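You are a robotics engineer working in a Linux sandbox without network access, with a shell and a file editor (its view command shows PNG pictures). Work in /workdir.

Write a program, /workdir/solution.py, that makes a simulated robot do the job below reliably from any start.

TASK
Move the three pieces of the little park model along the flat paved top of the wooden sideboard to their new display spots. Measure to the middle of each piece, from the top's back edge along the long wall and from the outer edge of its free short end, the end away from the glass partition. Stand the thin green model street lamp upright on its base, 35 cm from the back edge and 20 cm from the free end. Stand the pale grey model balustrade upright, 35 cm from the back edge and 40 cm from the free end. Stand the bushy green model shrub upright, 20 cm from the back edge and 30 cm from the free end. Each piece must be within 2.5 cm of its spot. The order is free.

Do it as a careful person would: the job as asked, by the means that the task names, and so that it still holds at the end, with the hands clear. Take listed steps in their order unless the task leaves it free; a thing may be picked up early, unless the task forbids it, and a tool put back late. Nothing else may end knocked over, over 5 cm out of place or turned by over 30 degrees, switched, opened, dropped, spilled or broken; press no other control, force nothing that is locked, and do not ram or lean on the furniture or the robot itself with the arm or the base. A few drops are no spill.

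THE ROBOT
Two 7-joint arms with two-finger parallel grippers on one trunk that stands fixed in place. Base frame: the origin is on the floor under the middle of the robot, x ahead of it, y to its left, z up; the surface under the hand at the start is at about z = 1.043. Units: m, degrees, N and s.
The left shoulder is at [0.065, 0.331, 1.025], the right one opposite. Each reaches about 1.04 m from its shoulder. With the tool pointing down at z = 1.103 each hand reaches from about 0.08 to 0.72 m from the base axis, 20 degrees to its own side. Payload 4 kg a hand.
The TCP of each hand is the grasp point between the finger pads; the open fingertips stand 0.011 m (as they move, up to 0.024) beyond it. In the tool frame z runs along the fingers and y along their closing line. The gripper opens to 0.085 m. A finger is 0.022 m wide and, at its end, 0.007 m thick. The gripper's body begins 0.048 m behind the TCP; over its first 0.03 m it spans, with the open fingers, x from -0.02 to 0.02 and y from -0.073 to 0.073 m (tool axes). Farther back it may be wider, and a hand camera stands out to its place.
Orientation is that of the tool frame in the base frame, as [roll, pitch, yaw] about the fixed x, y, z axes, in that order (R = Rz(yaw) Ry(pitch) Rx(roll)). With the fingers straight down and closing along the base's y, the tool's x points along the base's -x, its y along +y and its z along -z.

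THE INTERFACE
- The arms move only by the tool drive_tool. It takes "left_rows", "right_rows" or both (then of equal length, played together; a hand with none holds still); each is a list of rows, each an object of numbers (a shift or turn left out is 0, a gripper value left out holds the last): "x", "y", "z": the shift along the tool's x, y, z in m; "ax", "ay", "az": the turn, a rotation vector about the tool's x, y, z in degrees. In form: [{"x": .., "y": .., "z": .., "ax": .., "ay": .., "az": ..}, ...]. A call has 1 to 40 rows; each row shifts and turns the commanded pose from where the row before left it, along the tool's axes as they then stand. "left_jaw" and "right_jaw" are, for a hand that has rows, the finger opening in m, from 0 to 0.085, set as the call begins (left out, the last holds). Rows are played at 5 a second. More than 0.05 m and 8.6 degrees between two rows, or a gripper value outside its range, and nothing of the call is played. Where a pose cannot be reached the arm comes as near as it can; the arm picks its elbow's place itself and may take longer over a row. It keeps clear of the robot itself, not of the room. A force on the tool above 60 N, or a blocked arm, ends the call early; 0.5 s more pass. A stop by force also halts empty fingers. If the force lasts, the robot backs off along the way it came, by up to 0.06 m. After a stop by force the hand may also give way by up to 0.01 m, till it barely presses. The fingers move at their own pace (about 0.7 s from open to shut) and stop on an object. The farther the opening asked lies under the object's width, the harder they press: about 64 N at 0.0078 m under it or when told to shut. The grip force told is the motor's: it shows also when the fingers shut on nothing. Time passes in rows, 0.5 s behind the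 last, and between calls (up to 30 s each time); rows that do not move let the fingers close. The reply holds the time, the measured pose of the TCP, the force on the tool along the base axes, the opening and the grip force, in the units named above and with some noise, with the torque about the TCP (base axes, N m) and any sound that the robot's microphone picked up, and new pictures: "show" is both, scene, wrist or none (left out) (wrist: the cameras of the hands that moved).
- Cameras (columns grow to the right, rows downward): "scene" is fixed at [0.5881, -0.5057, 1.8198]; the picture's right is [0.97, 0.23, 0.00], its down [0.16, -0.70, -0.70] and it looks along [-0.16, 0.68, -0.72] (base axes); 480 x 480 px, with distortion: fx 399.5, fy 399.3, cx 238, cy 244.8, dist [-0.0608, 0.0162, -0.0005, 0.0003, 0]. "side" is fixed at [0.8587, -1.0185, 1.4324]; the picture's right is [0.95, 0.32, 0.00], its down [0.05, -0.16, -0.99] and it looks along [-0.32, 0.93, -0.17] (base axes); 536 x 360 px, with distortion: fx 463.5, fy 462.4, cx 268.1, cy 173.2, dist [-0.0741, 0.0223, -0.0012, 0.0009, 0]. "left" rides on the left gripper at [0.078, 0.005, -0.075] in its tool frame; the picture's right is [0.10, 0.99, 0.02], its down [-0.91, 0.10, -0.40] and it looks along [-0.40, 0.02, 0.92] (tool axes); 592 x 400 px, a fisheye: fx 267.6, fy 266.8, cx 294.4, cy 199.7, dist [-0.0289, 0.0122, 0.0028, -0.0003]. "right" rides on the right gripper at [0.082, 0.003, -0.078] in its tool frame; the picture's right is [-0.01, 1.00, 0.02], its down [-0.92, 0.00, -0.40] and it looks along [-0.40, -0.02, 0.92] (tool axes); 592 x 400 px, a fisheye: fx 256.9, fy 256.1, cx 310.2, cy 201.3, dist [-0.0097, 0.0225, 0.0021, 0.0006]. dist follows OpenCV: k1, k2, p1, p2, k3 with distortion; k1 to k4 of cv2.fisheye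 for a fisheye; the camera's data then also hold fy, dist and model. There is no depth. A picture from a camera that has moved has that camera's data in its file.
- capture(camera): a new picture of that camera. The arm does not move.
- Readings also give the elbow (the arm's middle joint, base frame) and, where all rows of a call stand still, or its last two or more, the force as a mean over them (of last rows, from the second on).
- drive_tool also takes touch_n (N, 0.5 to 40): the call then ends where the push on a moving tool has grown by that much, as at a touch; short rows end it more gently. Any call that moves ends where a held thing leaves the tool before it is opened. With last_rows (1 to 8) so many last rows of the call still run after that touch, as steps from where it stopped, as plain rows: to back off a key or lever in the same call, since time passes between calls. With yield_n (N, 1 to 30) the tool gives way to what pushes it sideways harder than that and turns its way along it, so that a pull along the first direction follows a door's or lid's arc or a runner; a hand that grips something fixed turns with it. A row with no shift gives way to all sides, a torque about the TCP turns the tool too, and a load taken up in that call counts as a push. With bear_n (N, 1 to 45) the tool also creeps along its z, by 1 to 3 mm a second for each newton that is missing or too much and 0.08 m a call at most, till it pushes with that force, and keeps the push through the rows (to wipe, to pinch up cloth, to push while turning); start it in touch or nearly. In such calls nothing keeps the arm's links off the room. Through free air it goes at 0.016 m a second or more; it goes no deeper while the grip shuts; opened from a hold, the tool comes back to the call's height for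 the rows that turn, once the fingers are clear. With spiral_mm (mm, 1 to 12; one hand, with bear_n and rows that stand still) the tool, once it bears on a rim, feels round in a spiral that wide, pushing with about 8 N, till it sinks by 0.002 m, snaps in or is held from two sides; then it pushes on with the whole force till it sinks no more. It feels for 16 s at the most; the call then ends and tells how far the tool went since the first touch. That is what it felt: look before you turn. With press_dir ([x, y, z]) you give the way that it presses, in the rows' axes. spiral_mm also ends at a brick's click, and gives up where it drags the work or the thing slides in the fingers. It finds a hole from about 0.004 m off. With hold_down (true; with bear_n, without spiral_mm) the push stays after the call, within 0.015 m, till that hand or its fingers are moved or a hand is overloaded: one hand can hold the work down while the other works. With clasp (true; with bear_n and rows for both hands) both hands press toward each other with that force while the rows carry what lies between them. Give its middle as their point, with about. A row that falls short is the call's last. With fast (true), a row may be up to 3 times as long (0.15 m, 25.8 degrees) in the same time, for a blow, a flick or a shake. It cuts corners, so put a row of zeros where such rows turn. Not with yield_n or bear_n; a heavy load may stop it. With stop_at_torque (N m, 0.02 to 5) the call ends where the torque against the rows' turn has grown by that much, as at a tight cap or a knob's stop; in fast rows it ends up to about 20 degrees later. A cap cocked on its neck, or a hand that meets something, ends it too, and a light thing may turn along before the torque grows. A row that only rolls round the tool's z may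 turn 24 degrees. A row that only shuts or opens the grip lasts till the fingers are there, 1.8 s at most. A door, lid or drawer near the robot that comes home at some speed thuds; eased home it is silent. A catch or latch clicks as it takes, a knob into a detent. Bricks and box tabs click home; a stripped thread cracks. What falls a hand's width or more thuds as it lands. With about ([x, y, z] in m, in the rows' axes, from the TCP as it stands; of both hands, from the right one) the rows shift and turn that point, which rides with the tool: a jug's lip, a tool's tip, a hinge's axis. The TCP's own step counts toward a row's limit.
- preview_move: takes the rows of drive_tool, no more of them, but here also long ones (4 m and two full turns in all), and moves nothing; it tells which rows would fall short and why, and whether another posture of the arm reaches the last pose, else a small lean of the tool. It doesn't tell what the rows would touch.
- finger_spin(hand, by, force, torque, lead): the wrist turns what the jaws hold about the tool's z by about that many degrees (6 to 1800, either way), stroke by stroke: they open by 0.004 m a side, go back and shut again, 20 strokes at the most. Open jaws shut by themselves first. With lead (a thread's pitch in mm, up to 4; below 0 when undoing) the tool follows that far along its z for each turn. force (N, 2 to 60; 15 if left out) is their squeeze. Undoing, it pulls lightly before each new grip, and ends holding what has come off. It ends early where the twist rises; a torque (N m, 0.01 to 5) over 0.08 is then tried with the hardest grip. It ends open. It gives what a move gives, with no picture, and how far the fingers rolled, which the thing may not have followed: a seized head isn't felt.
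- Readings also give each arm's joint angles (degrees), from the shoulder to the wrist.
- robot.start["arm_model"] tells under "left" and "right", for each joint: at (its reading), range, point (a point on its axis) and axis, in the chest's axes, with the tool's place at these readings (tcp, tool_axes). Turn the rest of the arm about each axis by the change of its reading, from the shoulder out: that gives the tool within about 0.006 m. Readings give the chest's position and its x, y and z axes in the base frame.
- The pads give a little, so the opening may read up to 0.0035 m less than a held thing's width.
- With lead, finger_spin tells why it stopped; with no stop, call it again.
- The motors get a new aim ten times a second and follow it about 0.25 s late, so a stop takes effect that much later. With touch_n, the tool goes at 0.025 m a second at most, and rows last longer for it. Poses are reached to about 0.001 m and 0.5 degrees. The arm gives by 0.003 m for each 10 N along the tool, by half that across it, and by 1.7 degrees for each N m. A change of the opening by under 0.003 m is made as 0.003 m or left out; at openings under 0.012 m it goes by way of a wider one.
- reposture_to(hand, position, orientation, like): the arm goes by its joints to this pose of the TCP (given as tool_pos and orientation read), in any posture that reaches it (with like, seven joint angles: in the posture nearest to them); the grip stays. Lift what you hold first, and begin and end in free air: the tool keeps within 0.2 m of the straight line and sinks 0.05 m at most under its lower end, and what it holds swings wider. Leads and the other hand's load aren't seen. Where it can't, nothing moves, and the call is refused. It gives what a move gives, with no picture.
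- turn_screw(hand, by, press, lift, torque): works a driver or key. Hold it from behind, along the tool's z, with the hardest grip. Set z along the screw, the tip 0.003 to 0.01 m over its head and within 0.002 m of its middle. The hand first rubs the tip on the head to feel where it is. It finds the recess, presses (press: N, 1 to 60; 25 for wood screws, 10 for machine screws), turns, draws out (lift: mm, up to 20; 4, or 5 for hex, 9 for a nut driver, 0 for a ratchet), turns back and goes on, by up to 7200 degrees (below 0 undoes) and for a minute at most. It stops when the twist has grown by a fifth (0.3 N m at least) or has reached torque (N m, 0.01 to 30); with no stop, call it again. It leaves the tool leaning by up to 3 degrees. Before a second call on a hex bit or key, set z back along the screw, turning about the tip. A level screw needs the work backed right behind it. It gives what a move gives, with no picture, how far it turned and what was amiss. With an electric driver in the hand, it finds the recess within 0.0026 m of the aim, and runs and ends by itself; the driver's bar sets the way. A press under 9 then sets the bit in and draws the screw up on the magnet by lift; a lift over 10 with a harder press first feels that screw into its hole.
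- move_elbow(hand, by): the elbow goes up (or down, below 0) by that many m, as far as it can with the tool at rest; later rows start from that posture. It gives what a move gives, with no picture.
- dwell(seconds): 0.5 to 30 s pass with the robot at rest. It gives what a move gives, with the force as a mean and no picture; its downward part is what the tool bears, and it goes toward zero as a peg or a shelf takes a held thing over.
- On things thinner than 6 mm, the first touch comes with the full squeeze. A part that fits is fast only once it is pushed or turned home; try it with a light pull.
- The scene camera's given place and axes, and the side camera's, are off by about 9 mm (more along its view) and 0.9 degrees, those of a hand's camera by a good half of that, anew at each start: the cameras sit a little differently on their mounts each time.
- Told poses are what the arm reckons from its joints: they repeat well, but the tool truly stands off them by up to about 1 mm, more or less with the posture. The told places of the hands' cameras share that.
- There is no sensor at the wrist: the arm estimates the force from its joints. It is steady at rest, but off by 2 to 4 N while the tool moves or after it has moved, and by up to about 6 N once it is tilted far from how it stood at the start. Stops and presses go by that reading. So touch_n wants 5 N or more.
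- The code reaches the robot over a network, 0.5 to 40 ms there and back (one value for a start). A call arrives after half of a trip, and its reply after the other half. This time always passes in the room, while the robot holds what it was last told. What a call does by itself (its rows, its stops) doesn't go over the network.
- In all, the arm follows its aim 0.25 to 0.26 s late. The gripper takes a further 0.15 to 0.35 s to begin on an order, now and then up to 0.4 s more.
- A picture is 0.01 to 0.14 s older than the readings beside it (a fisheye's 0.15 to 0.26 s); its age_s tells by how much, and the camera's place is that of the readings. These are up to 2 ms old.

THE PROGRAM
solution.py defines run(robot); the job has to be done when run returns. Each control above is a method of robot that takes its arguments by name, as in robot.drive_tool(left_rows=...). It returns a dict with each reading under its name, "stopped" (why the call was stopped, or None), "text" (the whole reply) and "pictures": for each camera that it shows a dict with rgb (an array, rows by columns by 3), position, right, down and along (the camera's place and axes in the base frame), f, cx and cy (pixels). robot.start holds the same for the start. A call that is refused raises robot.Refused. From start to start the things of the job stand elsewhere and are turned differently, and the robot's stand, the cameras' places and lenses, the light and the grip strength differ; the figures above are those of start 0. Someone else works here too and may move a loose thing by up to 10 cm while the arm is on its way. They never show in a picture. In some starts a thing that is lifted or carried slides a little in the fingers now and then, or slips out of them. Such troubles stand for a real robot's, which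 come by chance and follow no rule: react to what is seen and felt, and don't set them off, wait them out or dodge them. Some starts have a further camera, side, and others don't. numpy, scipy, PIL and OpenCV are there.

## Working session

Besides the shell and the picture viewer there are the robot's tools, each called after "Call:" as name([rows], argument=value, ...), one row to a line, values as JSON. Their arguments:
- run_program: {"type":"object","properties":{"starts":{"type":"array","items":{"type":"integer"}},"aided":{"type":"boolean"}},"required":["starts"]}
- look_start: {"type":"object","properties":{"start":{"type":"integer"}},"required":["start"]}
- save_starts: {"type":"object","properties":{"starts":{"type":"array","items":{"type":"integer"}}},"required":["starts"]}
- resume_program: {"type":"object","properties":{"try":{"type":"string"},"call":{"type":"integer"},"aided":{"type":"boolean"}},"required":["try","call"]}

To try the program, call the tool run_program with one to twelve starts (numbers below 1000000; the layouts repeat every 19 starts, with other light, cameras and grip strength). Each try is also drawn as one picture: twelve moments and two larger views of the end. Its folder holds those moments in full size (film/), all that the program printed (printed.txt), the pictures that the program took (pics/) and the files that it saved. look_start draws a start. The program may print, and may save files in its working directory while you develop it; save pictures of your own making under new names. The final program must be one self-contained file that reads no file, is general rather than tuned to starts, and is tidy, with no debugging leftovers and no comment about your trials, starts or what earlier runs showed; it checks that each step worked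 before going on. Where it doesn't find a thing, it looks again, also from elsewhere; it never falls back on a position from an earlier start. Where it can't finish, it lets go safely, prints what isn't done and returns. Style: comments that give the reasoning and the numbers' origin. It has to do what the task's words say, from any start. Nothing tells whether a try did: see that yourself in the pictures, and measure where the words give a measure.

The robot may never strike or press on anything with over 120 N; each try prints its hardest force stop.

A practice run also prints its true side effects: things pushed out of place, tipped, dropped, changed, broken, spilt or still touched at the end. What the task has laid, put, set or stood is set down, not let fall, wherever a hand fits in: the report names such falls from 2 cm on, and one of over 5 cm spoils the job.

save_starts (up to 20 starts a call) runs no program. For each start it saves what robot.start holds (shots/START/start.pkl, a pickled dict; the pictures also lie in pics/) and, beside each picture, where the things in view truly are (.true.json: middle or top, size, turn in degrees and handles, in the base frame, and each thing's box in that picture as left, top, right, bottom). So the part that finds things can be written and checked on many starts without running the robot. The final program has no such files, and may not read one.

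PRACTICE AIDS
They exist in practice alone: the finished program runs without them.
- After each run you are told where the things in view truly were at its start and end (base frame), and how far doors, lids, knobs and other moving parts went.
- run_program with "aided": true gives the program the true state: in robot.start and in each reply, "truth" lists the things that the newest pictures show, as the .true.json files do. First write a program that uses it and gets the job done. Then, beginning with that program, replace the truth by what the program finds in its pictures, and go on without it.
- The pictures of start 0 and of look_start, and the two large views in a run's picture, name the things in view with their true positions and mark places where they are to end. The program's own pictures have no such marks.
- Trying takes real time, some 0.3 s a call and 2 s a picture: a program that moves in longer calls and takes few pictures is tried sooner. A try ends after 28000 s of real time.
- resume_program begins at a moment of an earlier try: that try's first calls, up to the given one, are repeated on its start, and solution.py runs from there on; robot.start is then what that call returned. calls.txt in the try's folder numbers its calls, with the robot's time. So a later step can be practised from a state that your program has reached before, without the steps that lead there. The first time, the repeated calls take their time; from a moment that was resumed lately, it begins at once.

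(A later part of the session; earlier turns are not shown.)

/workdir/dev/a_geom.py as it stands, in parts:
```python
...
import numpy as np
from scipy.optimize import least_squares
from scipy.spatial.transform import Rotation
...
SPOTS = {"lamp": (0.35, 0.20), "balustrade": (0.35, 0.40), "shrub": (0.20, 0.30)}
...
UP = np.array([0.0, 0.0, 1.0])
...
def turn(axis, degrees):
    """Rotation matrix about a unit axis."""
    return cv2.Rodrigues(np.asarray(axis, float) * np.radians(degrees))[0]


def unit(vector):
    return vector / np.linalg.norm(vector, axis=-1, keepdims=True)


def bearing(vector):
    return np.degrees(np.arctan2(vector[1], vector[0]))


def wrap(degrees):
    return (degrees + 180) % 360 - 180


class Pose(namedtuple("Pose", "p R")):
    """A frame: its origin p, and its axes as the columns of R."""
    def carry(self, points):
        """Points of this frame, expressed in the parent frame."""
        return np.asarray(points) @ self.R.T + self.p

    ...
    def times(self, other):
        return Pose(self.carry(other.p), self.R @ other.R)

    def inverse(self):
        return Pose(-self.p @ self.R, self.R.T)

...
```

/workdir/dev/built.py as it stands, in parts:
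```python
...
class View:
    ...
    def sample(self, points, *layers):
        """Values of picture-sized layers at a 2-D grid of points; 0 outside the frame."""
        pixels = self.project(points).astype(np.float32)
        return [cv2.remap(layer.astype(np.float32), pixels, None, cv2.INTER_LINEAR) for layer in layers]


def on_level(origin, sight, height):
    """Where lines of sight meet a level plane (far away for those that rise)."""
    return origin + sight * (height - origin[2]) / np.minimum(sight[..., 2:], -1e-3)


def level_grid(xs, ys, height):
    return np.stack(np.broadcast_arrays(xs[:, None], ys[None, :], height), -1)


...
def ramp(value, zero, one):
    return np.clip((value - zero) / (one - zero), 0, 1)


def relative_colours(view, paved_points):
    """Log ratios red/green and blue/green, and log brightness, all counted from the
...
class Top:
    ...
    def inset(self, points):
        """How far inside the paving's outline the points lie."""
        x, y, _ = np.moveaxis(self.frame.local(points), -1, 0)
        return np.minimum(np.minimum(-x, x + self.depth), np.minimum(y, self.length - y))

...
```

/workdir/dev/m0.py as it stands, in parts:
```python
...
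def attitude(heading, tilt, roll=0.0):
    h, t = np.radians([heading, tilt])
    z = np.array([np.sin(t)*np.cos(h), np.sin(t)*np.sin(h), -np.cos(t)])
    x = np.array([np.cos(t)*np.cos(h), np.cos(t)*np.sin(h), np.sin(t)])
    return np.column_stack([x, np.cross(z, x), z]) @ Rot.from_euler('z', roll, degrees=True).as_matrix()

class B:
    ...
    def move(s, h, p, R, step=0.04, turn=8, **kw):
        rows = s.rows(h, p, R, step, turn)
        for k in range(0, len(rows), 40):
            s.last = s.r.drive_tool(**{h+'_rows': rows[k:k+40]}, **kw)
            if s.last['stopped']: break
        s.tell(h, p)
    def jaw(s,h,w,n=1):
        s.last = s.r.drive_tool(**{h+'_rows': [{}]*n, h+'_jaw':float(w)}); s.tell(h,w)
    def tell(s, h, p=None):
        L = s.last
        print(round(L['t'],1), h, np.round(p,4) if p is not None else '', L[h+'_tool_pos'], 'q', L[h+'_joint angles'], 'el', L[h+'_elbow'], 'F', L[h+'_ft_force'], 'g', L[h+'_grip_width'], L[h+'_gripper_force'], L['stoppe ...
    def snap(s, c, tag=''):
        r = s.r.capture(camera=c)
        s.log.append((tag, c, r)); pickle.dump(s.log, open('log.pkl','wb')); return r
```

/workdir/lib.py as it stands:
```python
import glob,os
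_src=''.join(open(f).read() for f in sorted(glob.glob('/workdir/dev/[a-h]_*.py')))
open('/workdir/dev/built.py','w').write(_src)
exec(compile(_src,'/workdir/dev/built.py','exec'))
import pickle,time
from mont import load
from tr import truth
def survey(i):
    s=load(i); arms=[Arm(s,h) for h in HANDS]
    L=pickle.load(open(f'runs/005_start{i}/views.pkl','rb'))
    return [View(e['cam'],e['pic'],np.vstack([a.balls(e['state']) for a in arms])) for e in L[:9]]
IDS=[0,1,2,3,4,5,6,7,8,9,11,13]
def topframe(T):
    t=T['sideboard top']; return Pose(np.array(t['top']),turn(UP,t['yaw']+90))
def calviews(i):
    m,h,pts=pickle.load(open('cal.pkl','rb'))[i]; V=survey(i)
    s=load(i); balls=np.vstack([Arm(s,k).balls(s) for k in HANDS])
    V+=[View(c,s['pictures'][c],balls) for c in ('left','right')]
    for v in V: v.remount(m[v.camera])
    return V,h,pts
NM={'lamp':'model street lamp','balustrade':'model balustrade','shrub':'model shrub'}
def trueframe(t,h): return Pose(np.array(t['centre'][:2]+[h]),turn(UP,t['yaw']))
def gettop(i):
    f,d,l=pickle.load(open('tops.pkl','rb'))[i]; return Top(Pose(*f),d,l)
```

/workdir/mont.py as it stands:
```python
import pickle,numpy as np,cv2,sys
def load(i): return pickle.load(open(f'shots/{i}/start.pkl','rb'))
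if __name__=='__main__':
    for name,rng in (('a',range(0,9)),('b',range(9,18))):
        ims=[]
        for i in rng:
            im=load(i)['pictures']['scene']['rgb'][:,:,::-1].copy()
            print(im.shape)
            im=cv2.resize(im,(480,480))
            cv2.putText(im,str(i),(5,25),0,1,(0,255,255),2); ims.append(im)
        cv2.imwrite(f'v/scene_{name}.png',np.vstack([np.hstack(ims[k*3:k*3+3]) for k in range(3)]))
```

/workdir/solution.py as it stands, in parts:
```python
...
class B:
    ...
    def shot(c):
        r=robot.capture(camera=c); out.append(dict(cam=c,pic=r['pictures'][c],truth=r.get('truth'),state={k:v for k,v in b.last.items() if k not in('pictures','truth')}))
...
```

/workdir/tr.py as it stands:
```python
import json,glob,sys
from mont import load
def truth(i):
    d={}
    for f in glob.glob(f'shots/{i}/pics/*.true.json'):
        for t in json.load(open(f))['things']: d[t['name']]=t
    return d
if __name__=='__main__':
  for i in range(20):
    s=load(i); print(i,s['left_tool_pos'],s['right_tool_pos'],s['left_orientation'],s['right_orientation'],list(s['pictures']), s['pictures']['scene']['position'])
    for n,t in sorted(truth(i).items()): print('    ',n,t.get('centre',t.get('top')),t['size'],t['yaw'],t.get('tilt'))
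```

```bash
cd /workdir; cat > dev/d_pieces.py <<'E'


# ---------------------------------------------------------------- the pieces

def box(xs, ys, zs):
    return np.array(list(itertools.product(xs, ys, zs)), float)


def turned(profile, x=0.0):
    """Corners of a round part with an upright axis, from (radius, height) pairs."""
    angles = np.radians(np.arange(0, 360, 30))
    return np.array([(x + r * np.cos(a), r * np.sin(a), z) for r, z in profile for a in angles])


def ball(radius, height, x=0.0):
    latitudes = np.radians(np.arange(-75, 90, 30))
    return turned(zip(radius * np.cos(latitudes), height + radius * np.sin(latitudes)), x)


# Shapes as measured in rectified close-ups, at a middling size; each piece's own
# size is fitted. A piece's origin is on its underside, below its middle.
GLOBE_HEIGHT = 0.137
PILLAR_X = -0.0445
SIZES = {"lamp": (0.060, 0.032, 0.150), "balustrade": (0.120, 0.070, 0.090), "shrub": (0.064, 0.064, 0.072)}
PARTS = {  # convex parts with their materials; later ones cover earlier ones, seen from above
    "lamp": [("lime", turned([(0.016, 0), (0.013, 0.009)])),
             ("lime", turned([(0.0065, 0.009), (0.004, 0.125)])),
             ("sign", box((-0.030, 0.030), (-0.0045, 0.0045), (0.084, 0.114))),
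             ("white", ball(0.0128, GLOBE_HEIGHT))],
    "balustrade": [("bars", box((-0.059, 0.059), (-0.034, -0.031), (0, 0.038))),
                   ("bars", box((-0.059, 0.059), (0.031, 0.034), (0, 0.038))),
                   ("pale", box((-0.060, 0.060), (-0.035, 0.035), (0, 0.005))),
                   ("pale", turned([(0.0125, 0.005), (0.0125, 0.073), (0.007, 0.084)], PILLAR_X)),
                   ("gold", ball(0.0062, 0.092, PILLAR_X))],
    "shrub": [("pot", turned([(0.021, 0), (0.023, 0.014)])),
              ("leaf", turned([(0.032, 0.018), (0.032, 0.068)]))],
}
# Which of the three axes share a scale factor.
STRETCH = {"lamp": [0, 0, 1], "balustrade": [0, 1, 2], "shrub": [0, 0, 0]}
# A few telling points of each piece, for the coarse search.
MARKS = {
    "lamp": [("lime", (0, 0, z)) for z in (0.005, 0.025, 0.045, 0.065)]
    + [("sign", (x, 0, 0.099)) for x in (-0.022, 0.022)] + [("white", (0, 0, GLOBE_HEIGHT))] * 2,
    "balustrade": [("pale", (x, y, 0.005)) for x in (-0.052, -0.02, 0.02, 0.052) for y in (-0.028, 0, 0.028)]
    + [("pale", (PILLAR_X, 0, z)) for z in (0.055, 0.065, 0.075)] + [("gold", (PILLAR_X, 0, 0.092))],
    "shrub": [("leaf", (x, y, z)) for x in (-0.016, 0.016) for y in (-0.016, 0.016) for z in (0.03, 0.045, 0.06)],
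}
# The ways a piece can rest: upright first, then on its sides.
UPRIGHT = Pose(np.zeros(3), np.eye(3))
RESTS = {"lamp": [UPRIGHT, Pose(0.0155 * UP, turn([1, 0, 0], -91))],
         "balustrade": [UPRIGHT] + [Pose(0.035 * UP, turn([1, 0, 0], a)) for a in (-90, 90)],
         "shrub": [UPRIGHT, Pose(0.032 * UP, turn([1, 0, 0], -90))]}


class Piece(namedtuple("Piece", "name pose scale")):
    """A piece as it is believed to be: its frame and its size against the model's."""

    def at(self, pose):
        return self._replace(pose=pose)

    def points(self, model_points):
        return self.pose.carry(np.asarray(model_points) * self.scale)

    @property
    def middle(self):
        return self.points(SIZES[self.name][2] / 2 * UP)

    @property
    def lean(self):
        return np.degrees(np.arccos(np.clip(self.pose.R[2, 2], -1, 1)))


def add_evidence(view, top):
    """Give the view one map for each material: positive where a pixel speaks for
    it, negative where against, 0 where it can't tell. False if there's no paving
    in view to judge colours by. The limits lie between the colours' measured ranges."""
    colours = relative_colours(view, top.grid(0.015, 0.01).reshape(-1, 3))
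    if colours is None:
        return False
    red, blue, light = colours
    green = ramp(red, -0.10, -0.28) * ramp(blue, 0.02, -0.10)  # the glass upstand is bluer
    lime = green * ramp(light, -0.25, 0.05)
    leaf = green * ramp(light, 0.30, 0.10)
    pale = ramp(blue + 0.15 * light, 0.08, 0.20) * ramp(light, -0.25, 0.0) * ramp(red, -0.45, -0.3)
    white = pale * ramp(light, 0.30, 0.65)
    crimson = ramp(red, 0.08, 0.2) * ramp(blue, -0.1, 0.02)
    gold = ramp(blue, -0.08, -0.22) * ramp(red, -0.22, -0.12) * ramp(light, -0.1, 0.15)
    pot = ramp(red, 0.05, 0.15) * ramp(light, -0.2, -0.45)
    # Off the paving, the room has pale walls and brown wood of its own.
    paved = top.inset(on_level(view.pose.p, view.sight, top.height)) > 0.004
    trust = np.where(paved, 1, 0.1)
    # A pixel with any piece's colour may be one piece hiding another.
    doubt = 1 - 0.7 * np.maximum.reduce([green, pale, crimson])

    def evidence(match, reward=1.0, penalty=1.0):
        return ((match * reward - (1 - match) * penalty * doubt) * view.free).astype(np.float32)

    view.evidence = {
        "lime": evidence(lime),
        "sign": evidence(np.minimum(green + crimson + pale, 1), np.maximum(lime, 0.6 * trust * (1 - pale))),
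        "white": evidence(white, trust),
        "pale": evidence(pale, trust),
        "bars": evidence(pale, trust, 0.4),       # one sees through between the bars
        "gold": evidence(gold, 4 * trust, 0.5),   # small, but it pins the pillar down
        "leaf": evidence(leaf, 1.0, 0.25),        # and between the leaves
        "pot": evidence(pot, trust, 0.25),
    }
    return True


class Closeup:
    """A view's evidence round one place, redrawn as by a plain camera aimed there."""

    PIXEL, HALF = 0.0012, 90  # 22 cm across: the longest piece and room to shift it

    def __init__(self, view, target):
        along = unit(target - view.pose.p)
        right = unit(np.cross(view.pose.R[:, 1], along))
        distance = np.linalg.norm(target - view.pose.p)
        self.pose = Pose(view.pose.p, np.column_stack([right, np.cross(along, right), along]))
        self.focal = distance / self.PIXEL
        steps = np.arange(-self.HALF, self.HALF) * self.PIXEL
        points = self.pose.carry(np.swapaxes(level_grid(steps, steps, distance), 0, 1))
        *maps, self.free = view.sample(points, *view.evidence.values(), view.free)
        self.maps = dict(zip(view.evidence, maps))
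        self.weight = min(1.0, view.focal[0] / self.focal)  # coarse pictures count for less

    def judge(self, piece):
        """The evidence summed over the piece's outline, and the area seen of it."""
        canvas = np.zeros(self.free.shape, np.uint8)
        parts = PARTS[piece.name]
        relative = piece.at(self.pose.inverse().times(piece.pose))
        for label, (_, corners) in enumerate(parts, 1):
            local = relative.points(corners)
            pixels = local[:, :2] / np.maximum(local[:, 2:], 0.01) * self.focal + self.HALF
            cv2.fillConvexPoly(canvas, cv2.convexHull((pixels * 16).astype(np.int32)), label, shift=4)
        total = sum(self.maps[material][canvas == label].sum() for label, (material, _) in enumerate(parts, 1))
        return self.weight * np.array([total, self.free[canvas > 0].sum()])


def closeups(views, piece):
    shots = [Closeup(view, piece.middle) for view in views]
    return [shot for shot in shots if shot.judge(piece)[1] > 0]


def support(views, piece):
    """The evidence for a piece at its place, and the area that it rests on."""
    return sum((shot.judge(piece) for shot in closeups(views, piece)), np.zeros(2))


def refine(views, piece, resize=False, loose=False):
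    """Shift and turn a piece on the top till it best fits the pictures. With `resize`
    its size is fitted too, with `loose` its height and lean (as in the hand)."""
    shots = closeups(views, piece)
    # Shift, rotation vector and scale factors, in steps that move an outline by some 3 mm.
    steps = np.array([0.003] * 3 + [3, 3, 6] + [0.04] * 3)
    round_one = piece.name == "shrub" and piece.lean < 45
    free = [0, 1] + [5] * (not round_one) + [2, 3, 4] * loose
    free += [6 + k for k in set(STRETCH[piece.name])] * resize
    middle = piece.middle

    def varied(values):
        change = np.zeros(9)
        change[free] = values * steps[free]
        spin = turn(change[3:6], 1)
        pose = Pose(middle + change[:3] + spin @ (piece.pose.p - middle), spin @ piece.pose.R)
        return Piece(piece.name, pose, piece.scale + change[6:][STRETCH[piece.name]])

    def cost(values):
        trial = varied(values)
        oddness = (((trial.scale - 1) / 0.08) ** 4).sum()  # sizes differ by some percent only
        return 10 * oddness * len(shots) - sum(shot.judge(trial)[0] for shot in shots)

    best = np.zeros(len(free))
    for span in (1.5, -1.0, 0.5):  # restarts, since the pixel grid makes the cost rough
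        simplex = np.vstack([best, best + span * np.eye(len(free))])
        best = minimize(cost, best, method="Nelder-Mead",
                        options={"initial_simplex": simplex, "xatol": 0.08, "fatol": 3, "maxfev": 200}).x
    return varied(best)


def guesses(views, top, name, scale):
    """For each way of resting, the place and turn where the piece's marks fit best."""
    cell = 0.004
    grid = top.grid(cell)
    plans = {}

    def plan(material, height):
        key = material, round(height / cell)
        if key not in plans:
            seen = np.sum([view.sample(grid + key[1] * cell * UP, view.evidence[material], view.free)
                           for view in views], axis=0)
            plans[key] = cv2.GaussianBlur(seen[0] / (seen[1] + 1), (0, 0), 0.7)
        return plans[key]

    for rest in RESTS[name]:
        found = []
        for yaw in range(0, 360, 6):
            pose = Pose(rest.p, turn(UP, yaw) @ rest.R)
            total = np.zeros(grid.shape[:2])
            for material, point in MARKS[name]:
                x, y, z = pose.carry(point * scale)
                shift = np.array([[1, 0, -y / cell], [0, 1, -x / cell]])
                total += cv2.warpAffine(plan(material, z), shift, total.shape[::-1])
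            place = grid[np.unravel_index(total.argmax(), total.shape)]
            found.append((total.max(), Pose(place + pose.p, top.frame.R @ pose.R)))
        yield Piece(name, max(found, key=lambda f: f[0])[1], scale)
E
sed -i 's/import least_squares$/import least_squares, minimize/' dev/a_geom.py
cat > t6.py <<'E'
from lib import *
import sys
from multiprocessing import Pool
cv2.setNumThreads(1)
def one(i):
    V,h,pts=calviews(i); T=truth(i); top=gettop(i); V=[v for v in V if add_evidence(v,top)]; out=[]
    for n in SPOTS:
        t0=time.time(); g=list(guesses(V,top,n,np.ones(3))); t1=time.time()
        p=refine(V,g[0],resize=True); t=T[NM[n]]; s=support(V,p)
        out.append(f"{n[:4]} {i:2d} g{np.round((g[0].middle-t['centre'])[:2]*1e3)} e{np.round((p.middle-t['centre'])[:2]*1e3,1)} y{wrap(bearing(p.pose.R[:,0])-t['yaw']):.0f} s{np.round((p.scale*SIZES[n]-t['size'])*1e3,1)} q{s[0]/s[1]:.2f} {s[0]:.0f} alt{[round(support(V,x)[0]) for x in g]} t{t1-t0:.1f},{time.time()-t1:.1f}"+(f" loc{np.round(trueframe(t,h).local(p.middle)[:2]*1e3,1)}" if n=='shrub' else ''))
    return out
with Pool(2) as P: print('\n'.join(sorted(sum(P.map(one,IDS),[]))))
E
OMP_NUM_THREADS=1 python3 t6.py
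```

```text
balu  0 g[-1. -3.] e[-0.1 -1. ] y-0 s[-0.9 -2.2  2.9] q0.88 27650 alt[26011, 16192, 16091] t0.4,0.8
balu  1 g[ 1. -1.] e[-0.3 -1.4] y0 s[-2.6 -3.   0.6] q0.66 15269 alt[14034, 8375, 9402] t0.4,0.6
balu  2 g[1. 1.] e[-1.  -1.1] y0 s[-0.1 -2.3 -1. ] q0.81 16347 alt[14773, 10491, 9927] t0.4,0.5
balu  3 g[-0.  4.] e[-1.3  0.1] y-0 s[-2.5 -1.7  2.1] q0.66 22469 alt[20592, 12238, 11902] t0.4,0.8
balu  4 g[1. 0.] e[-0.3 -0.7] y0 s[-0.5 -0.7 -5.1] q0.59 12294 alt[10717, 6812, 6386] t0.4,0.7
balu  5 g[ 4. -5.] e[ 2.1 -1.8] y-179 s[-3.7 -1.7 -6.5] q0.62 11625 alt[11319, 7343, 7170] t0.4,0.6
balu  6 g[-1. -2.] e[-0.8 -2.7] y0 s[-0.5 -3.4  2. ] q0.82 24947 alt[24783, 18518, 18206] t0.4,0.7
balu  7 g[1. 1.] e[ 0.5 -2.4] y0 s[-0.3 -0.9  2.4] q0.85 30090 alt[28361, 19944, 20745] t0.4,0.8
balu  8 g[-1. -1.] e[-0.2 -2.2] y0 s[-1.7 -2.   0.5] q0.77 16500 alt[15574, 12594, 12120] t0.4,0.5
balu  9 g[-1. -1.] e[-0.7 -1.6] y-1 s[-0.5 -1.4  1. ] q0.89 28999 alt[27589, 17883, 18704] t0.4,0.8
balu 11 g[3. 1.] e[-0.6 -0.8] y-1 s[-1.  -2.9  0.7] q0.79 28303 alt[26280, 18361, 17512] t0.4,0.6
balu 13 g[-1.  0.] e[ 0.  -1.1] y-0 s[-1.3 -1.2  0.2] q0.78 24553 alt[21058, 15608, 16047] t0.4,0.8
lamp  0 g[ 1. -1.] e[ 0.7 -0.6] y179 s[-5.4 -2.8  1.5] q0.23 1804 alt[1552, -2185] t0.2,0.3
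lamp  1 g[-1. -3.] e[-0.7 -0.9] y-180 s[-1.1 -0.2  0.1] q0.38 3879 alt[2741, -1823] t0.2,0.5
lamp  2 g[ 0. -3.] e[-0.1 -0.5] y177 s[-3.8 -2.5  2.1] q0.36 2315 alt[1521, -1055] t0.2,0.3
lamp  3 g[-0. -4.] e[-0.3  0.1] y179 s[-5.8 -3.5  0.8] q0.19 956 alt[181, -1408] t0.2,0.4
lamp  4 g[-1. -4.] e[ 0.2 -2.1] y179 s[-2.9 -1.6  1.1] q0.47 5543 alt[3750, -2588] t0.2,0.5
lamp  5 g[-0. -5.] e[ 1.1 -1.2] y-179 s[-4.  -1.6  0.7] q0.40 3209 alt[2064, -3096] t0.2,0.5
lamp  6 g[-0. -2.] e[-0.1 -0.7] y146 s[ 0.5  0.2 -2.1] q0.28 1587 alt[1160, -1772] t0.2,0.3
lamp  7 g[-1. -7.] e[ 0.1 -0.6] y-180 s[-5.1 -2.6  0. ] q0.37 2753 alt[1132, -5040] t0.2,0.4
lamp  8 g[-1. -4.] e[ 0.8 -1.8] y179 s[-4.5 -2.3  0.9] q0.34 3105 alt[2382, -4291] t0.2,0.4
lamp  9 g[ 1. -1.] e[-0.2 -1.3] y179 s[-0.2 -0.2 -0.5] q0.36 4141 alt[2971, -5939] t0.2,0.5
lamp 11 g[ 1. -1.] e[ 0.2 -0.4] y179 s[-2.5 -1.3  1.2] q0.49 4710 alt[4487, -3549] t0.2,0.4
lamp 13 g[ 2. -2.] e[-0.3  0. ] y178 s[-1.1 -0.2  0.7] q0.34 3304 alt[2159, -3295] t0.2,0.5
shru  0 g[10.  7.] e[ 1.8 -4.6] y-149 s[1.8 1.8 2.2] q0.51 9695 alt[9039, 9017] t0.2,0.2 loc[0.2 4.9]
shru  1 g[1. 6.] e[ 1.3 -2.1] y-157 s[2.9 2.9 3.3] q0.49 5728 alt[5392, 5005] t0.2,0.2 loc[1.1 2.2]
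shru  2 g[  2. -14.] e[-2.3 -3.7] y-26 s[-0.1 -0.1 -0.7] q0.52 9929 alt[9005, 9126] t0.2,0.2 loc[-4.1  1.6]
shru  3 g[-4. -7.] e[-2.9 -6.3] y-80 s[2.8 2.8 2.8] q0.55 7664 alt[7647, 7471] t0.3,0.2 loc[-1.1  6.8]
shru  4 g[ 2. -3.] e[3.4 0.9] y176 s[-1.1 -1.1 -0.6] q0.60 12076 alt[11148, 9797] t0.2,0.2 loc[-2.6  2.4]
shru  5 g[-3. -7.] e[ 0.3 -0.5] y94 s[3.5 3.5 4.7] q0.51 9763 alt[9108, 8732] t0.2,0.2 loc[0.6 0. ]
shru  6 g[-4.  5.] e[-0.1  0.5] y121 s[4.6 4.6 5.9] q0.55 6615 alt[6353, 5491] t0.2,0.2 loc[-0.5  0.1]
shru  7 g[ 6. -1.] e[ 4.  -3.6] y-82 s[0.8 0.8 1.1] q0.52 10980 alt[10816, 9729] t0.2,0.3 loc[-5.2  1.3]
shru  8 g[-1. -9.] e[-1.3 -6.4] y-84 s[2. 2. 3.] q0.53 7075 alt[6969, 6461] t0.2,0.2 loc[-1.8  6.3]
shru  9 g[-13. -14.] e[ 0.5 -2.1] y-76 s[1.7 1.7 1.6] q0.50 5446 alt[4452, 4994] t0.2,0.2 loc[0.8 2. ]
shru 11 g[1. 4.] e[-5.3  2.9] y-6 s[1.3 1.3 1.6] q0.49 4716 alt[4457, 3674] t0.2,0.2 loc[-3.9  4.7]
shru 13 g[ -1. -13.] e[-3.3 -4. ] y81 s[-0.8 -0.8 -1.5] q0.51 7032 alt[6431, 6158] t0.2,0.2 loc[-5.2  0.8]
```

```bash
cd /workdir; cat > t7.py <<'E'
from lib import *
g=np.arange(-.045,.0451,.0015); zs=np.arange(0,.09,.0015)
X=np.stack(np.meshgrid(g,g,zs,indexing='ij'),-1); vols=[]; ims=[]; allv=[]
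for i in IDS:
    V,h,pts=calviews(i); t=truth(i)[NM['shrub']]; F=trueframe(t,h); sc=t['size'][0]/.064
    P=F.carry(X*sc).reshape(len(g),-1,3); S=[]
    for v in V:
        r,b,l=relative_colours(v,pts); leaf=ramp(r,-.1,-.28)*ramp(b,.02,-.1)
        a,f=v.sample(P,leaf,v.free)
        if f.mean()>.95: S.append(a.reshape(X.shape[:3]))
    vol=np.exp(np.log(np.array(S)+.1).mean(0)); vols.append(vol); allv+=S
    ims.append(cv2.resize((np.clip(vol.max(2),0,1)**3*255).astype('u1'),(230,230)))
M=np.mean(allv,0); np.save('shrubvol.npy',M)
for im in (M.max(2),M.max(0).T[::-1],M.max(1).T[::-1],M[:,:,17],M[:,:,28],M[:,:,40]):
    im=cv2.resize((np.clip(im,0,1)**3*255).astype('u1'),(230,230)); cv2.circle(im,(115,115),80,128); ims.append(im)
cv2.imwrite('v/t.png',np.vstack([np.hstack(ims[k:k+6]) for k in (0,6,12)]))
E
python3 t7.py
```

```text
(no output)
```

View /workdir/v/t.png

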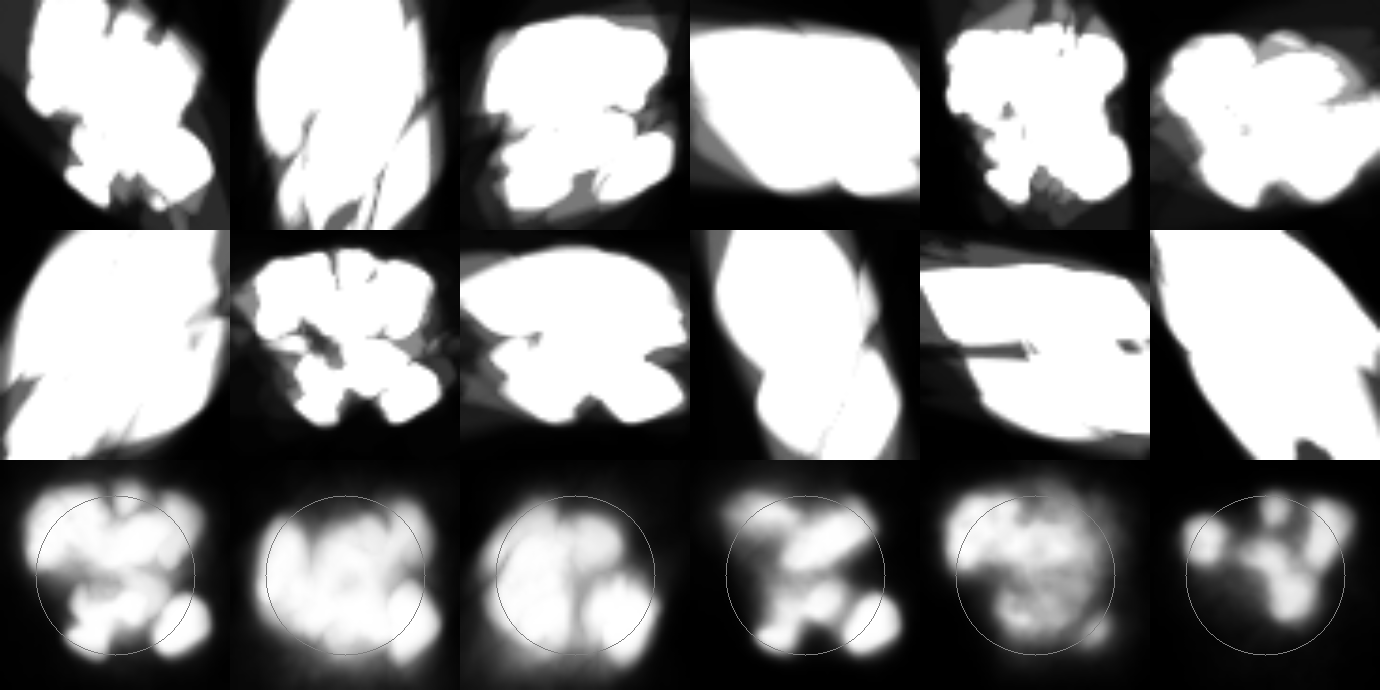

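```bash
cd /workdir; cat > t8.py <<'E'
from lib import *
L=pickle.load(open('runs/004_start10/log.pkl','rb')); ims=[]
lab='0 .068 63.6|0 .05 63.6|0 .025 82.7|-90 .068 63.6|-90 .05 66.3|-90 .025 82.7|-20 .068 59.7|-20 .04 80.7|20 .04 64|-70 .04 77.6|-45 .074 63.6'.split('|')
for (tag,c,r),l in zip([e for e in L if e[0]=='grip'],lab):
    p=r['pictures'][c]; t=[t for t in r['truth'] if 'shrub' in t['name']][0]
    im=cv2.resize(p['rgb'][190:380,160:450,::-1],(360,236),interpolation=cv2.INTER_CUBIC); im=(255*(im/255)**.6).astype('u1')
    cv2.putText(im,f"{l} act {wrap(bearing(p['right'])+90-t['yaw']):.0f}",(2,15),0,.55,(0,255,255),2); ims.append(im)
ims.append(ims[0]*0)
cv2.imwrite('v/t.png',np.vstack([np.hstack(ims[k:k+4]) for k in (0,4,8)]))
E
python3 t8.py; tail -5 runs/004_start10/calls.txt | cut -c1-260
```

```text
209 236.9 s drive_tool
210 239.6 s drive_tool
211 240.4 s drive_tool
212 241.2 s drive_tool
213 241.2 s capture
```

View /workdir/v/t.png

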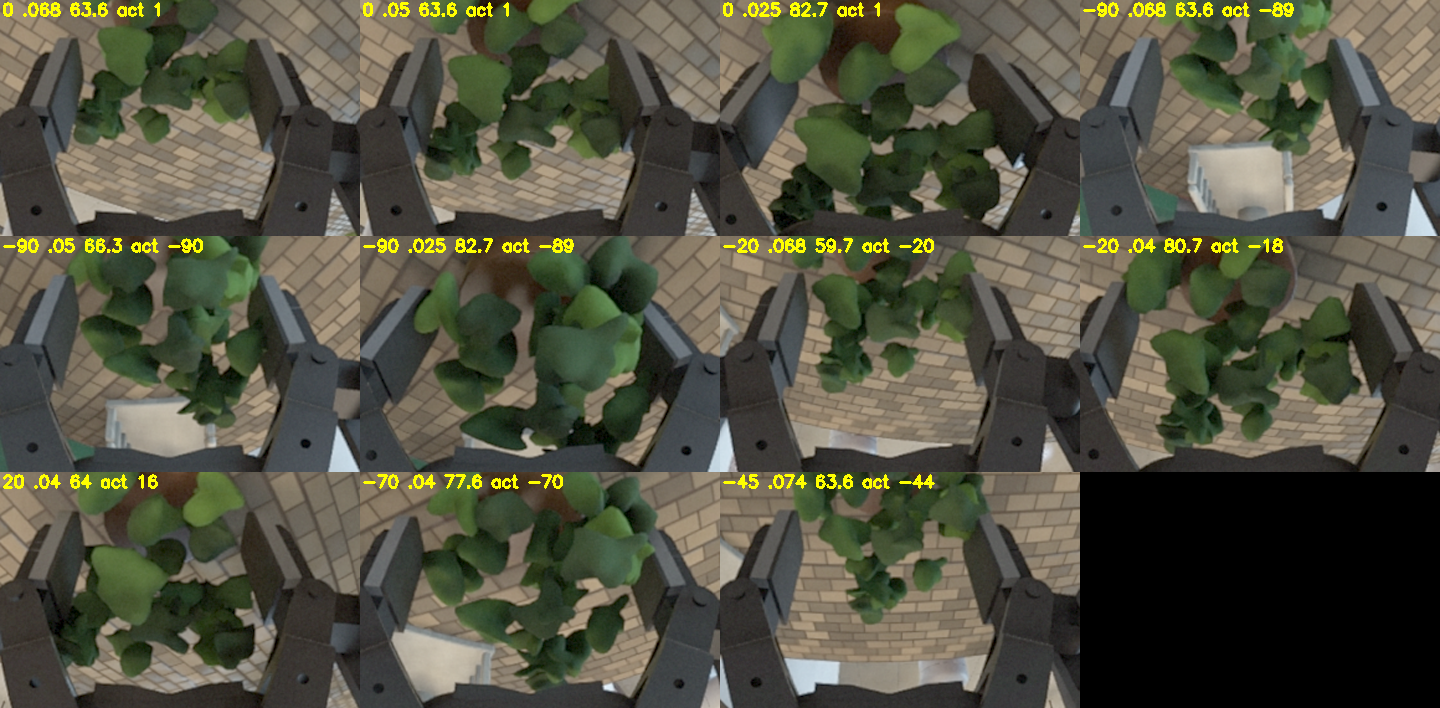

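```bash
cd /workdir; cat dev/m0.py - > solution.py <<'E'
def run(robot):
    b = B(robot); b.log.append(('start','all',robot.start)); b.tell=lambda *a:None
    T={t['name']:t for t in robot.start['truth']}
    def upd(tag='',cams=('left',)):
        b.last=robot.drive_tool(left_rows=[{}])
        for c in cams:
            for t in b.snap(c,tag)['truth']: T[t['name']]=t
    z0=T['sideboard top']['top'][2]; up=np.array([0,0,1.])
    for h,p,R in (('right',(0.42,-0.42,1.34),attitude(30,55)),('left',(0.42,0.33,1.34),attitude(0,45))):
        b.last = robot.reposture_to(hand=h, position=list(p), orientation=list(map(float,Rot.from_matrix(R).as_euler('xyz',degrees=True))), like=[0,0,0,50,0,90,-90])
    S,Lm,Bl='model shrub','model street lamp','model balustrade'
    for N,hd,tl,d,op,w in ((S,-4,30,.008,.085,.059),(S,-4,45,.010,.085,.059),(S,-4,55,.014,.085,.059),(S,-4,55,.022,.085,.059),(S,20,55,.014,.085,.059),(S,40,50,.014,.085,.055),
        (Lm,0,0,.008,.06,.02),(Lm,0,40,.010,.06,.02),(Lm,-55,40,.010,.06,.02),(Lm,30,30,.014,.06,.016),
        (Bl,45,10,.022,.05,.02),(Bl,45,30,.03,.05,.02),(Bl,90,25,.025,.05,.02),(Bl,90,25,.025,.05,.016)):
        R=attitude(hd,tl)
        def G():
            t=T[N]; g=np.array(t['centre']); g[2]=z0+t['size'][2]-d; y=np.radians(t['yaw'])
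            return g-(N==Bl)*.37*t['size'][0]*np.array([np.cos(y),np.sin(y),0])
        p,R0=b.pose('left'); p[2]=z0+.2; b.move('left',p,R0); p=G()-R[:,2]*.07; p[2]=z0+.21; b.move('left',p,R,left_jaw=op)
        b.move('left',G()-R[:,2]*.07,R); upd('pre'); g=G(); b.move('left',g-R[:,2]*.07,R); t0=T[N]
        b.move('left',g,R,step=.005,touch_n=8); st=b.last['stopped']
        def rep(dz=0): t=T[N]; return f"{np.round((np.array(t['centre'])-t0['centre']-up*dz)*1e3).astype(int)} y{t['yaw']-t0['yaw']:.0f} t{t['tilt']}"
        b.jaw('left',w); r=b.last; upd('grip'); a=rep()
        b.move('left',g+up*.03,R,step=.01); upd('lift'); c=rep(.03); r2=b.last
        b.move('left',g-up*.006,R,step=.002,touch_n=6); z=b.last['left_tool_pos'][2]-g[2]
        b.jaw('left',op); b.move('left',g-R[:,2]*.07,R,step=.02); upd('after')
        print(N[6:10],hd,tl,d,bool(st),r['left_grip_width'],r['left_gripper_force'],a,'|',r2['left_grip_width'],c,'|',round(z,4),rep())
E
```

```text
(no output)
```

Call:
run_program(starts=[29], aided=true)

```text
start 29: the program ran to its end; ended at 295 s after 254 calls; force stops 0; side effects: none; picture: runs/007_start29/film.png
truly, at the start (base frame, m): model street lamp middle [0.555, 0.233, 1.123], turned -59.0 degrees; sideboard top top [0.667, -0.008, 1.054], turned -88.0 degrees; model balustrade middle [0.459, 0.596, 1.101], turned -44.0 degrees; model shrub middle [0.643, 0.466, 1.089], turned 41.0 degrees
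truly, at the end (base frame, m): model street lamp middle [0.557, 0.234, 1.123], turned -61.0 degrees; sideboard top top [0.667, -0.008, 1.054], turned -88.0 degrees; model balustrade middle [0.465, 0.606, 1.101], turned -40.0 degrees; model shrub middle [0.652, 0.483, 1.089], turned 61.0 degrees; rolling pin middle [0.492, 0.753, 1.115], turned 2.0 degrees; silicone spatula middle [0.398, 0.845, 1.042], turned -27.0 degrees; utensil beaker middle [0.394, 0.837, 0.969], turned 13.0 degrees; silicone spatula middle [0.14, 0.847, 1.031], turned -95.0 degrees; colouring pot middle [0.533, 0.891, 1.464], turned -72.0 degrees; colouring pot middle [0.629, 0.885, 1.459], turned -88.0 degrees; utensil beaker middle [0.132, 0.848, 0.969], turned -55.0 degrees
shru -4 30 0.008 False 0.064 28.4 [1 2 1] y0 t1 | 0.064 [0 2 1] y0 t2 | 0.0004 [0 2 0] y0 t0
shru -4 45 0.01 False 0.0645 23.4 [3 1 1] y0 t2 | 0.0645 [ 2  2 -3] y0 t2 | 0.0022 [1 2 0] y1 t0
shru -4 55 0.014 False 0.0651 34.9 [7 2 2] y-1 t4 | 0.0651 [ 5  2 -6] y0 t4 | 0.004 [5 2 0] y0 t0
shru -4 55 0.022 False 0.0729 59.5 [-1  9  1] y19 t0 | 0.0729 [-2  9 -3] y19 t1 | 0.0018 [-1  9  0] y20 t0
shru 20 55 0.014 False 0.064 23.6 [4 4 1] y0 t1 | 0.064 [ 3  3 -5] y0 t2 | 0.003 [3 2 0] y0 t0
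shru 40 50 0.014 False 0.064 57.3 [ 1 -1  0] y-1 t0 | 0.064 [ 0 -1 -1] y-1 t0 | 0.0016 [1 0 0] y-1 t0
stre 0 0 0.008 False 0.0256 29.2 [0 0 0] y0 t0 | 0.0256 [-1  0  0] y0 t0 | -0.0002 [-1  1  0] y0 t0
stre 0 40 0.01 False 0.026 29.3 [2 2 0] y4 t1 | 0.0256 [ 2  2 -5] y0 t2 | 0.0028 [1 3 0] y-1 t0
stre -55 40 0.01 False 0.0252 29.3 [0 1 0] y0 t1 | 0.0252 [1 0 1] y0 t1 | -0.0007 [0 0 0] y0 t0
stre 30 30 0.014 False 0.0468 59.5 [ 5 -4  1] y0 t5 | 0.0221 [  1  -2 -28] y-1 t2 | 0.028 [ 2 -3  0] y-1 t0
balu 45 10 0.022 True 0.0239 21.6 [0 0 0] y0 t0 | 0.0235 [  4   4 -29] y0 t0 | 0.0292 [4 4 0] y-1 t0
balu 45 30 0.03 False 0.0269 35.1 [-1  1  0] y0 t0 | 0.0269 [0 0 1] y0 t0 | -0.0003 [-1  0  0] y0 t0
balu 90 25 0.025 False 0.0265 35.2 [0 0 0] y1 t0 | 0.0269 [  1   7 -25] y4 t5 | 0.0283 [3 6 0] y4 t0
balu 90 25 0.025 False 0.0265 55.6 [0 0 0] y0 t0 | 0.0265 [0 0 0] y0 t0 | -0.0002 [0 0 0] y1 t0
```

```bash
cd /workdir; cat > t9.py <<'E'
from lib import *
from scipy.cluster.vq import kmeans2
g=np.arange(-.045,.0451,.0015); zs=np.arange(0,.09,.0015)
X=np.stack(np.meshgrid(g,g,zs,indexing='ij'),-1); M=np.load('shrubvol.npy')
O=[];D=[];Y=[]
for i in IDS:
    V,h,pts=calviews(i); t=truth(i)[NM['shrub']]; F=trueframe(t,h); sc=t['size'][0]/.064
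    for v in V:
        r,b,l=relative_colours(v,pts); leaf=ramp(r,-.15,-.35)*ramp(b,.02,-.1)
        c=F.carry([0,0,.04]); a=unit(c-v.pose.p); e1=unit(np.cross(a,UP)); e2=np.cross(a,e1); s=np.arange(-.055,.055,.0025)
        P=c+s[:,None,None]*e1+s[None,:,None]*e2; y,f=v.sample(P,leaf,v.free)
        if f.mean()>.9 and np.linalg.norm(c-v.pose.p)/v.focal[0]<.0026:
            ok=f>.99; d=unit(P[ok]-v.pose.p)@F.R; D.append(d); O.append(F.local(P[ok])/sc); Y.append(y[ok])
print(len(D)); O,D,Y=np.vstack(O)*1e3,np.vstack(D),np.concatenate(Y)
for K in (10,12):
  best=None
  for seed in range(3):
    c=kmeans2(X[M>.88]*1e3,K,minit='++',seed=seed)[0]; x0=np.c_[c,np.full(K,9.)].ravel()
    def f(x):
        B=x.reshape(-1,4); r=B[None,:,:3]-O[:,None]; r=r-(r*D[:,None]).sum(-1,keepdims=True)*D[:,None]; n=np.linalg.norm(r,axis=-1)+1e-9
        s=B[:,3]-n; k=s.argmax(1); ii=np.arange(len(k)); p=1/(1+np.exp(-s[ii,k]/1.2)); w=2*(p-Y)*p*(1-p)/1.2
        G=np.zeros((K,4)); np.add.at(G,k,w[:,None]*np.c_[-r[ii,k]/n[ii,k,None],np.ones(len(k))]); return ((p-Y)**2).sum(),G.ravel()
    R=minimize(f,x0,jac=True,method='L-BFGS-B',options={'maxiter':60})
    if best is None or R.fun<best.fun: best=R
  B=best.x.reshape(-1,4); print(K,best.fun/Y.sum(),np.round(B[B[:,2].argsort()]).astype(int).tolist())
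for a in range(0,180,15):
    e=B[:,:2]@[np.cos(np.radians(a)),np.sin(np.radians(a))]; hi=B[:,2]+B[:,3]*.5>38
    print(a,np.round([(e-B[:,3]).min(),(e+B[:,3]).max(),(e-B[:,3])[hi].min(),(e+B[:,3])[hi].max()]))
E
python3 t9.py
```

```text
53
10 0.14294765926897388 [[20, 25, 26, 12], [-20, 18, 27, 10], [22, -9, 30, 10], [-22, -18, 36, 13], [-2, 3, 38, 20], [-9, -29, 39, 7], [-15, -24, 55, 10], [7, 11, 55, 11], [-29, 5, 57, 7], [-18, 24, 59, 11]]
12 0.1366335785269499 [[20, 26, 26, 12], [-20, 18, 27, 10], [-11, 1, 29, 12], [11, 7, 30, 9], [20, -9, 30, 11], [-22, -18, 36, 13], [-9, -29, 39, 7], [-13, 13, 42, 9], [-8, 0, 55, 9], [-15, -24, 55, 10], [8, 12, 56, 10], [-18, 23, 60, 12]]
0 [-35.  32. -35.  18.]
15 [-39.  37. -39.  21.]
30 [-41.  42. -41.  23.]
45 [-41.  44. -41.  24.]
60 [-40.  44. -40.  24.]
75 [-37.  41. -37.  30.]
90 [-36.  37. -36.  35.]
105 [-33.  39. -33.  39.]
120 [-28.  41. -28.  41.]
135 [-31.  41. -21.  41.]
150 [-32.  39. -14.  39.]
165 [-32.  35. -15.  35.]
```

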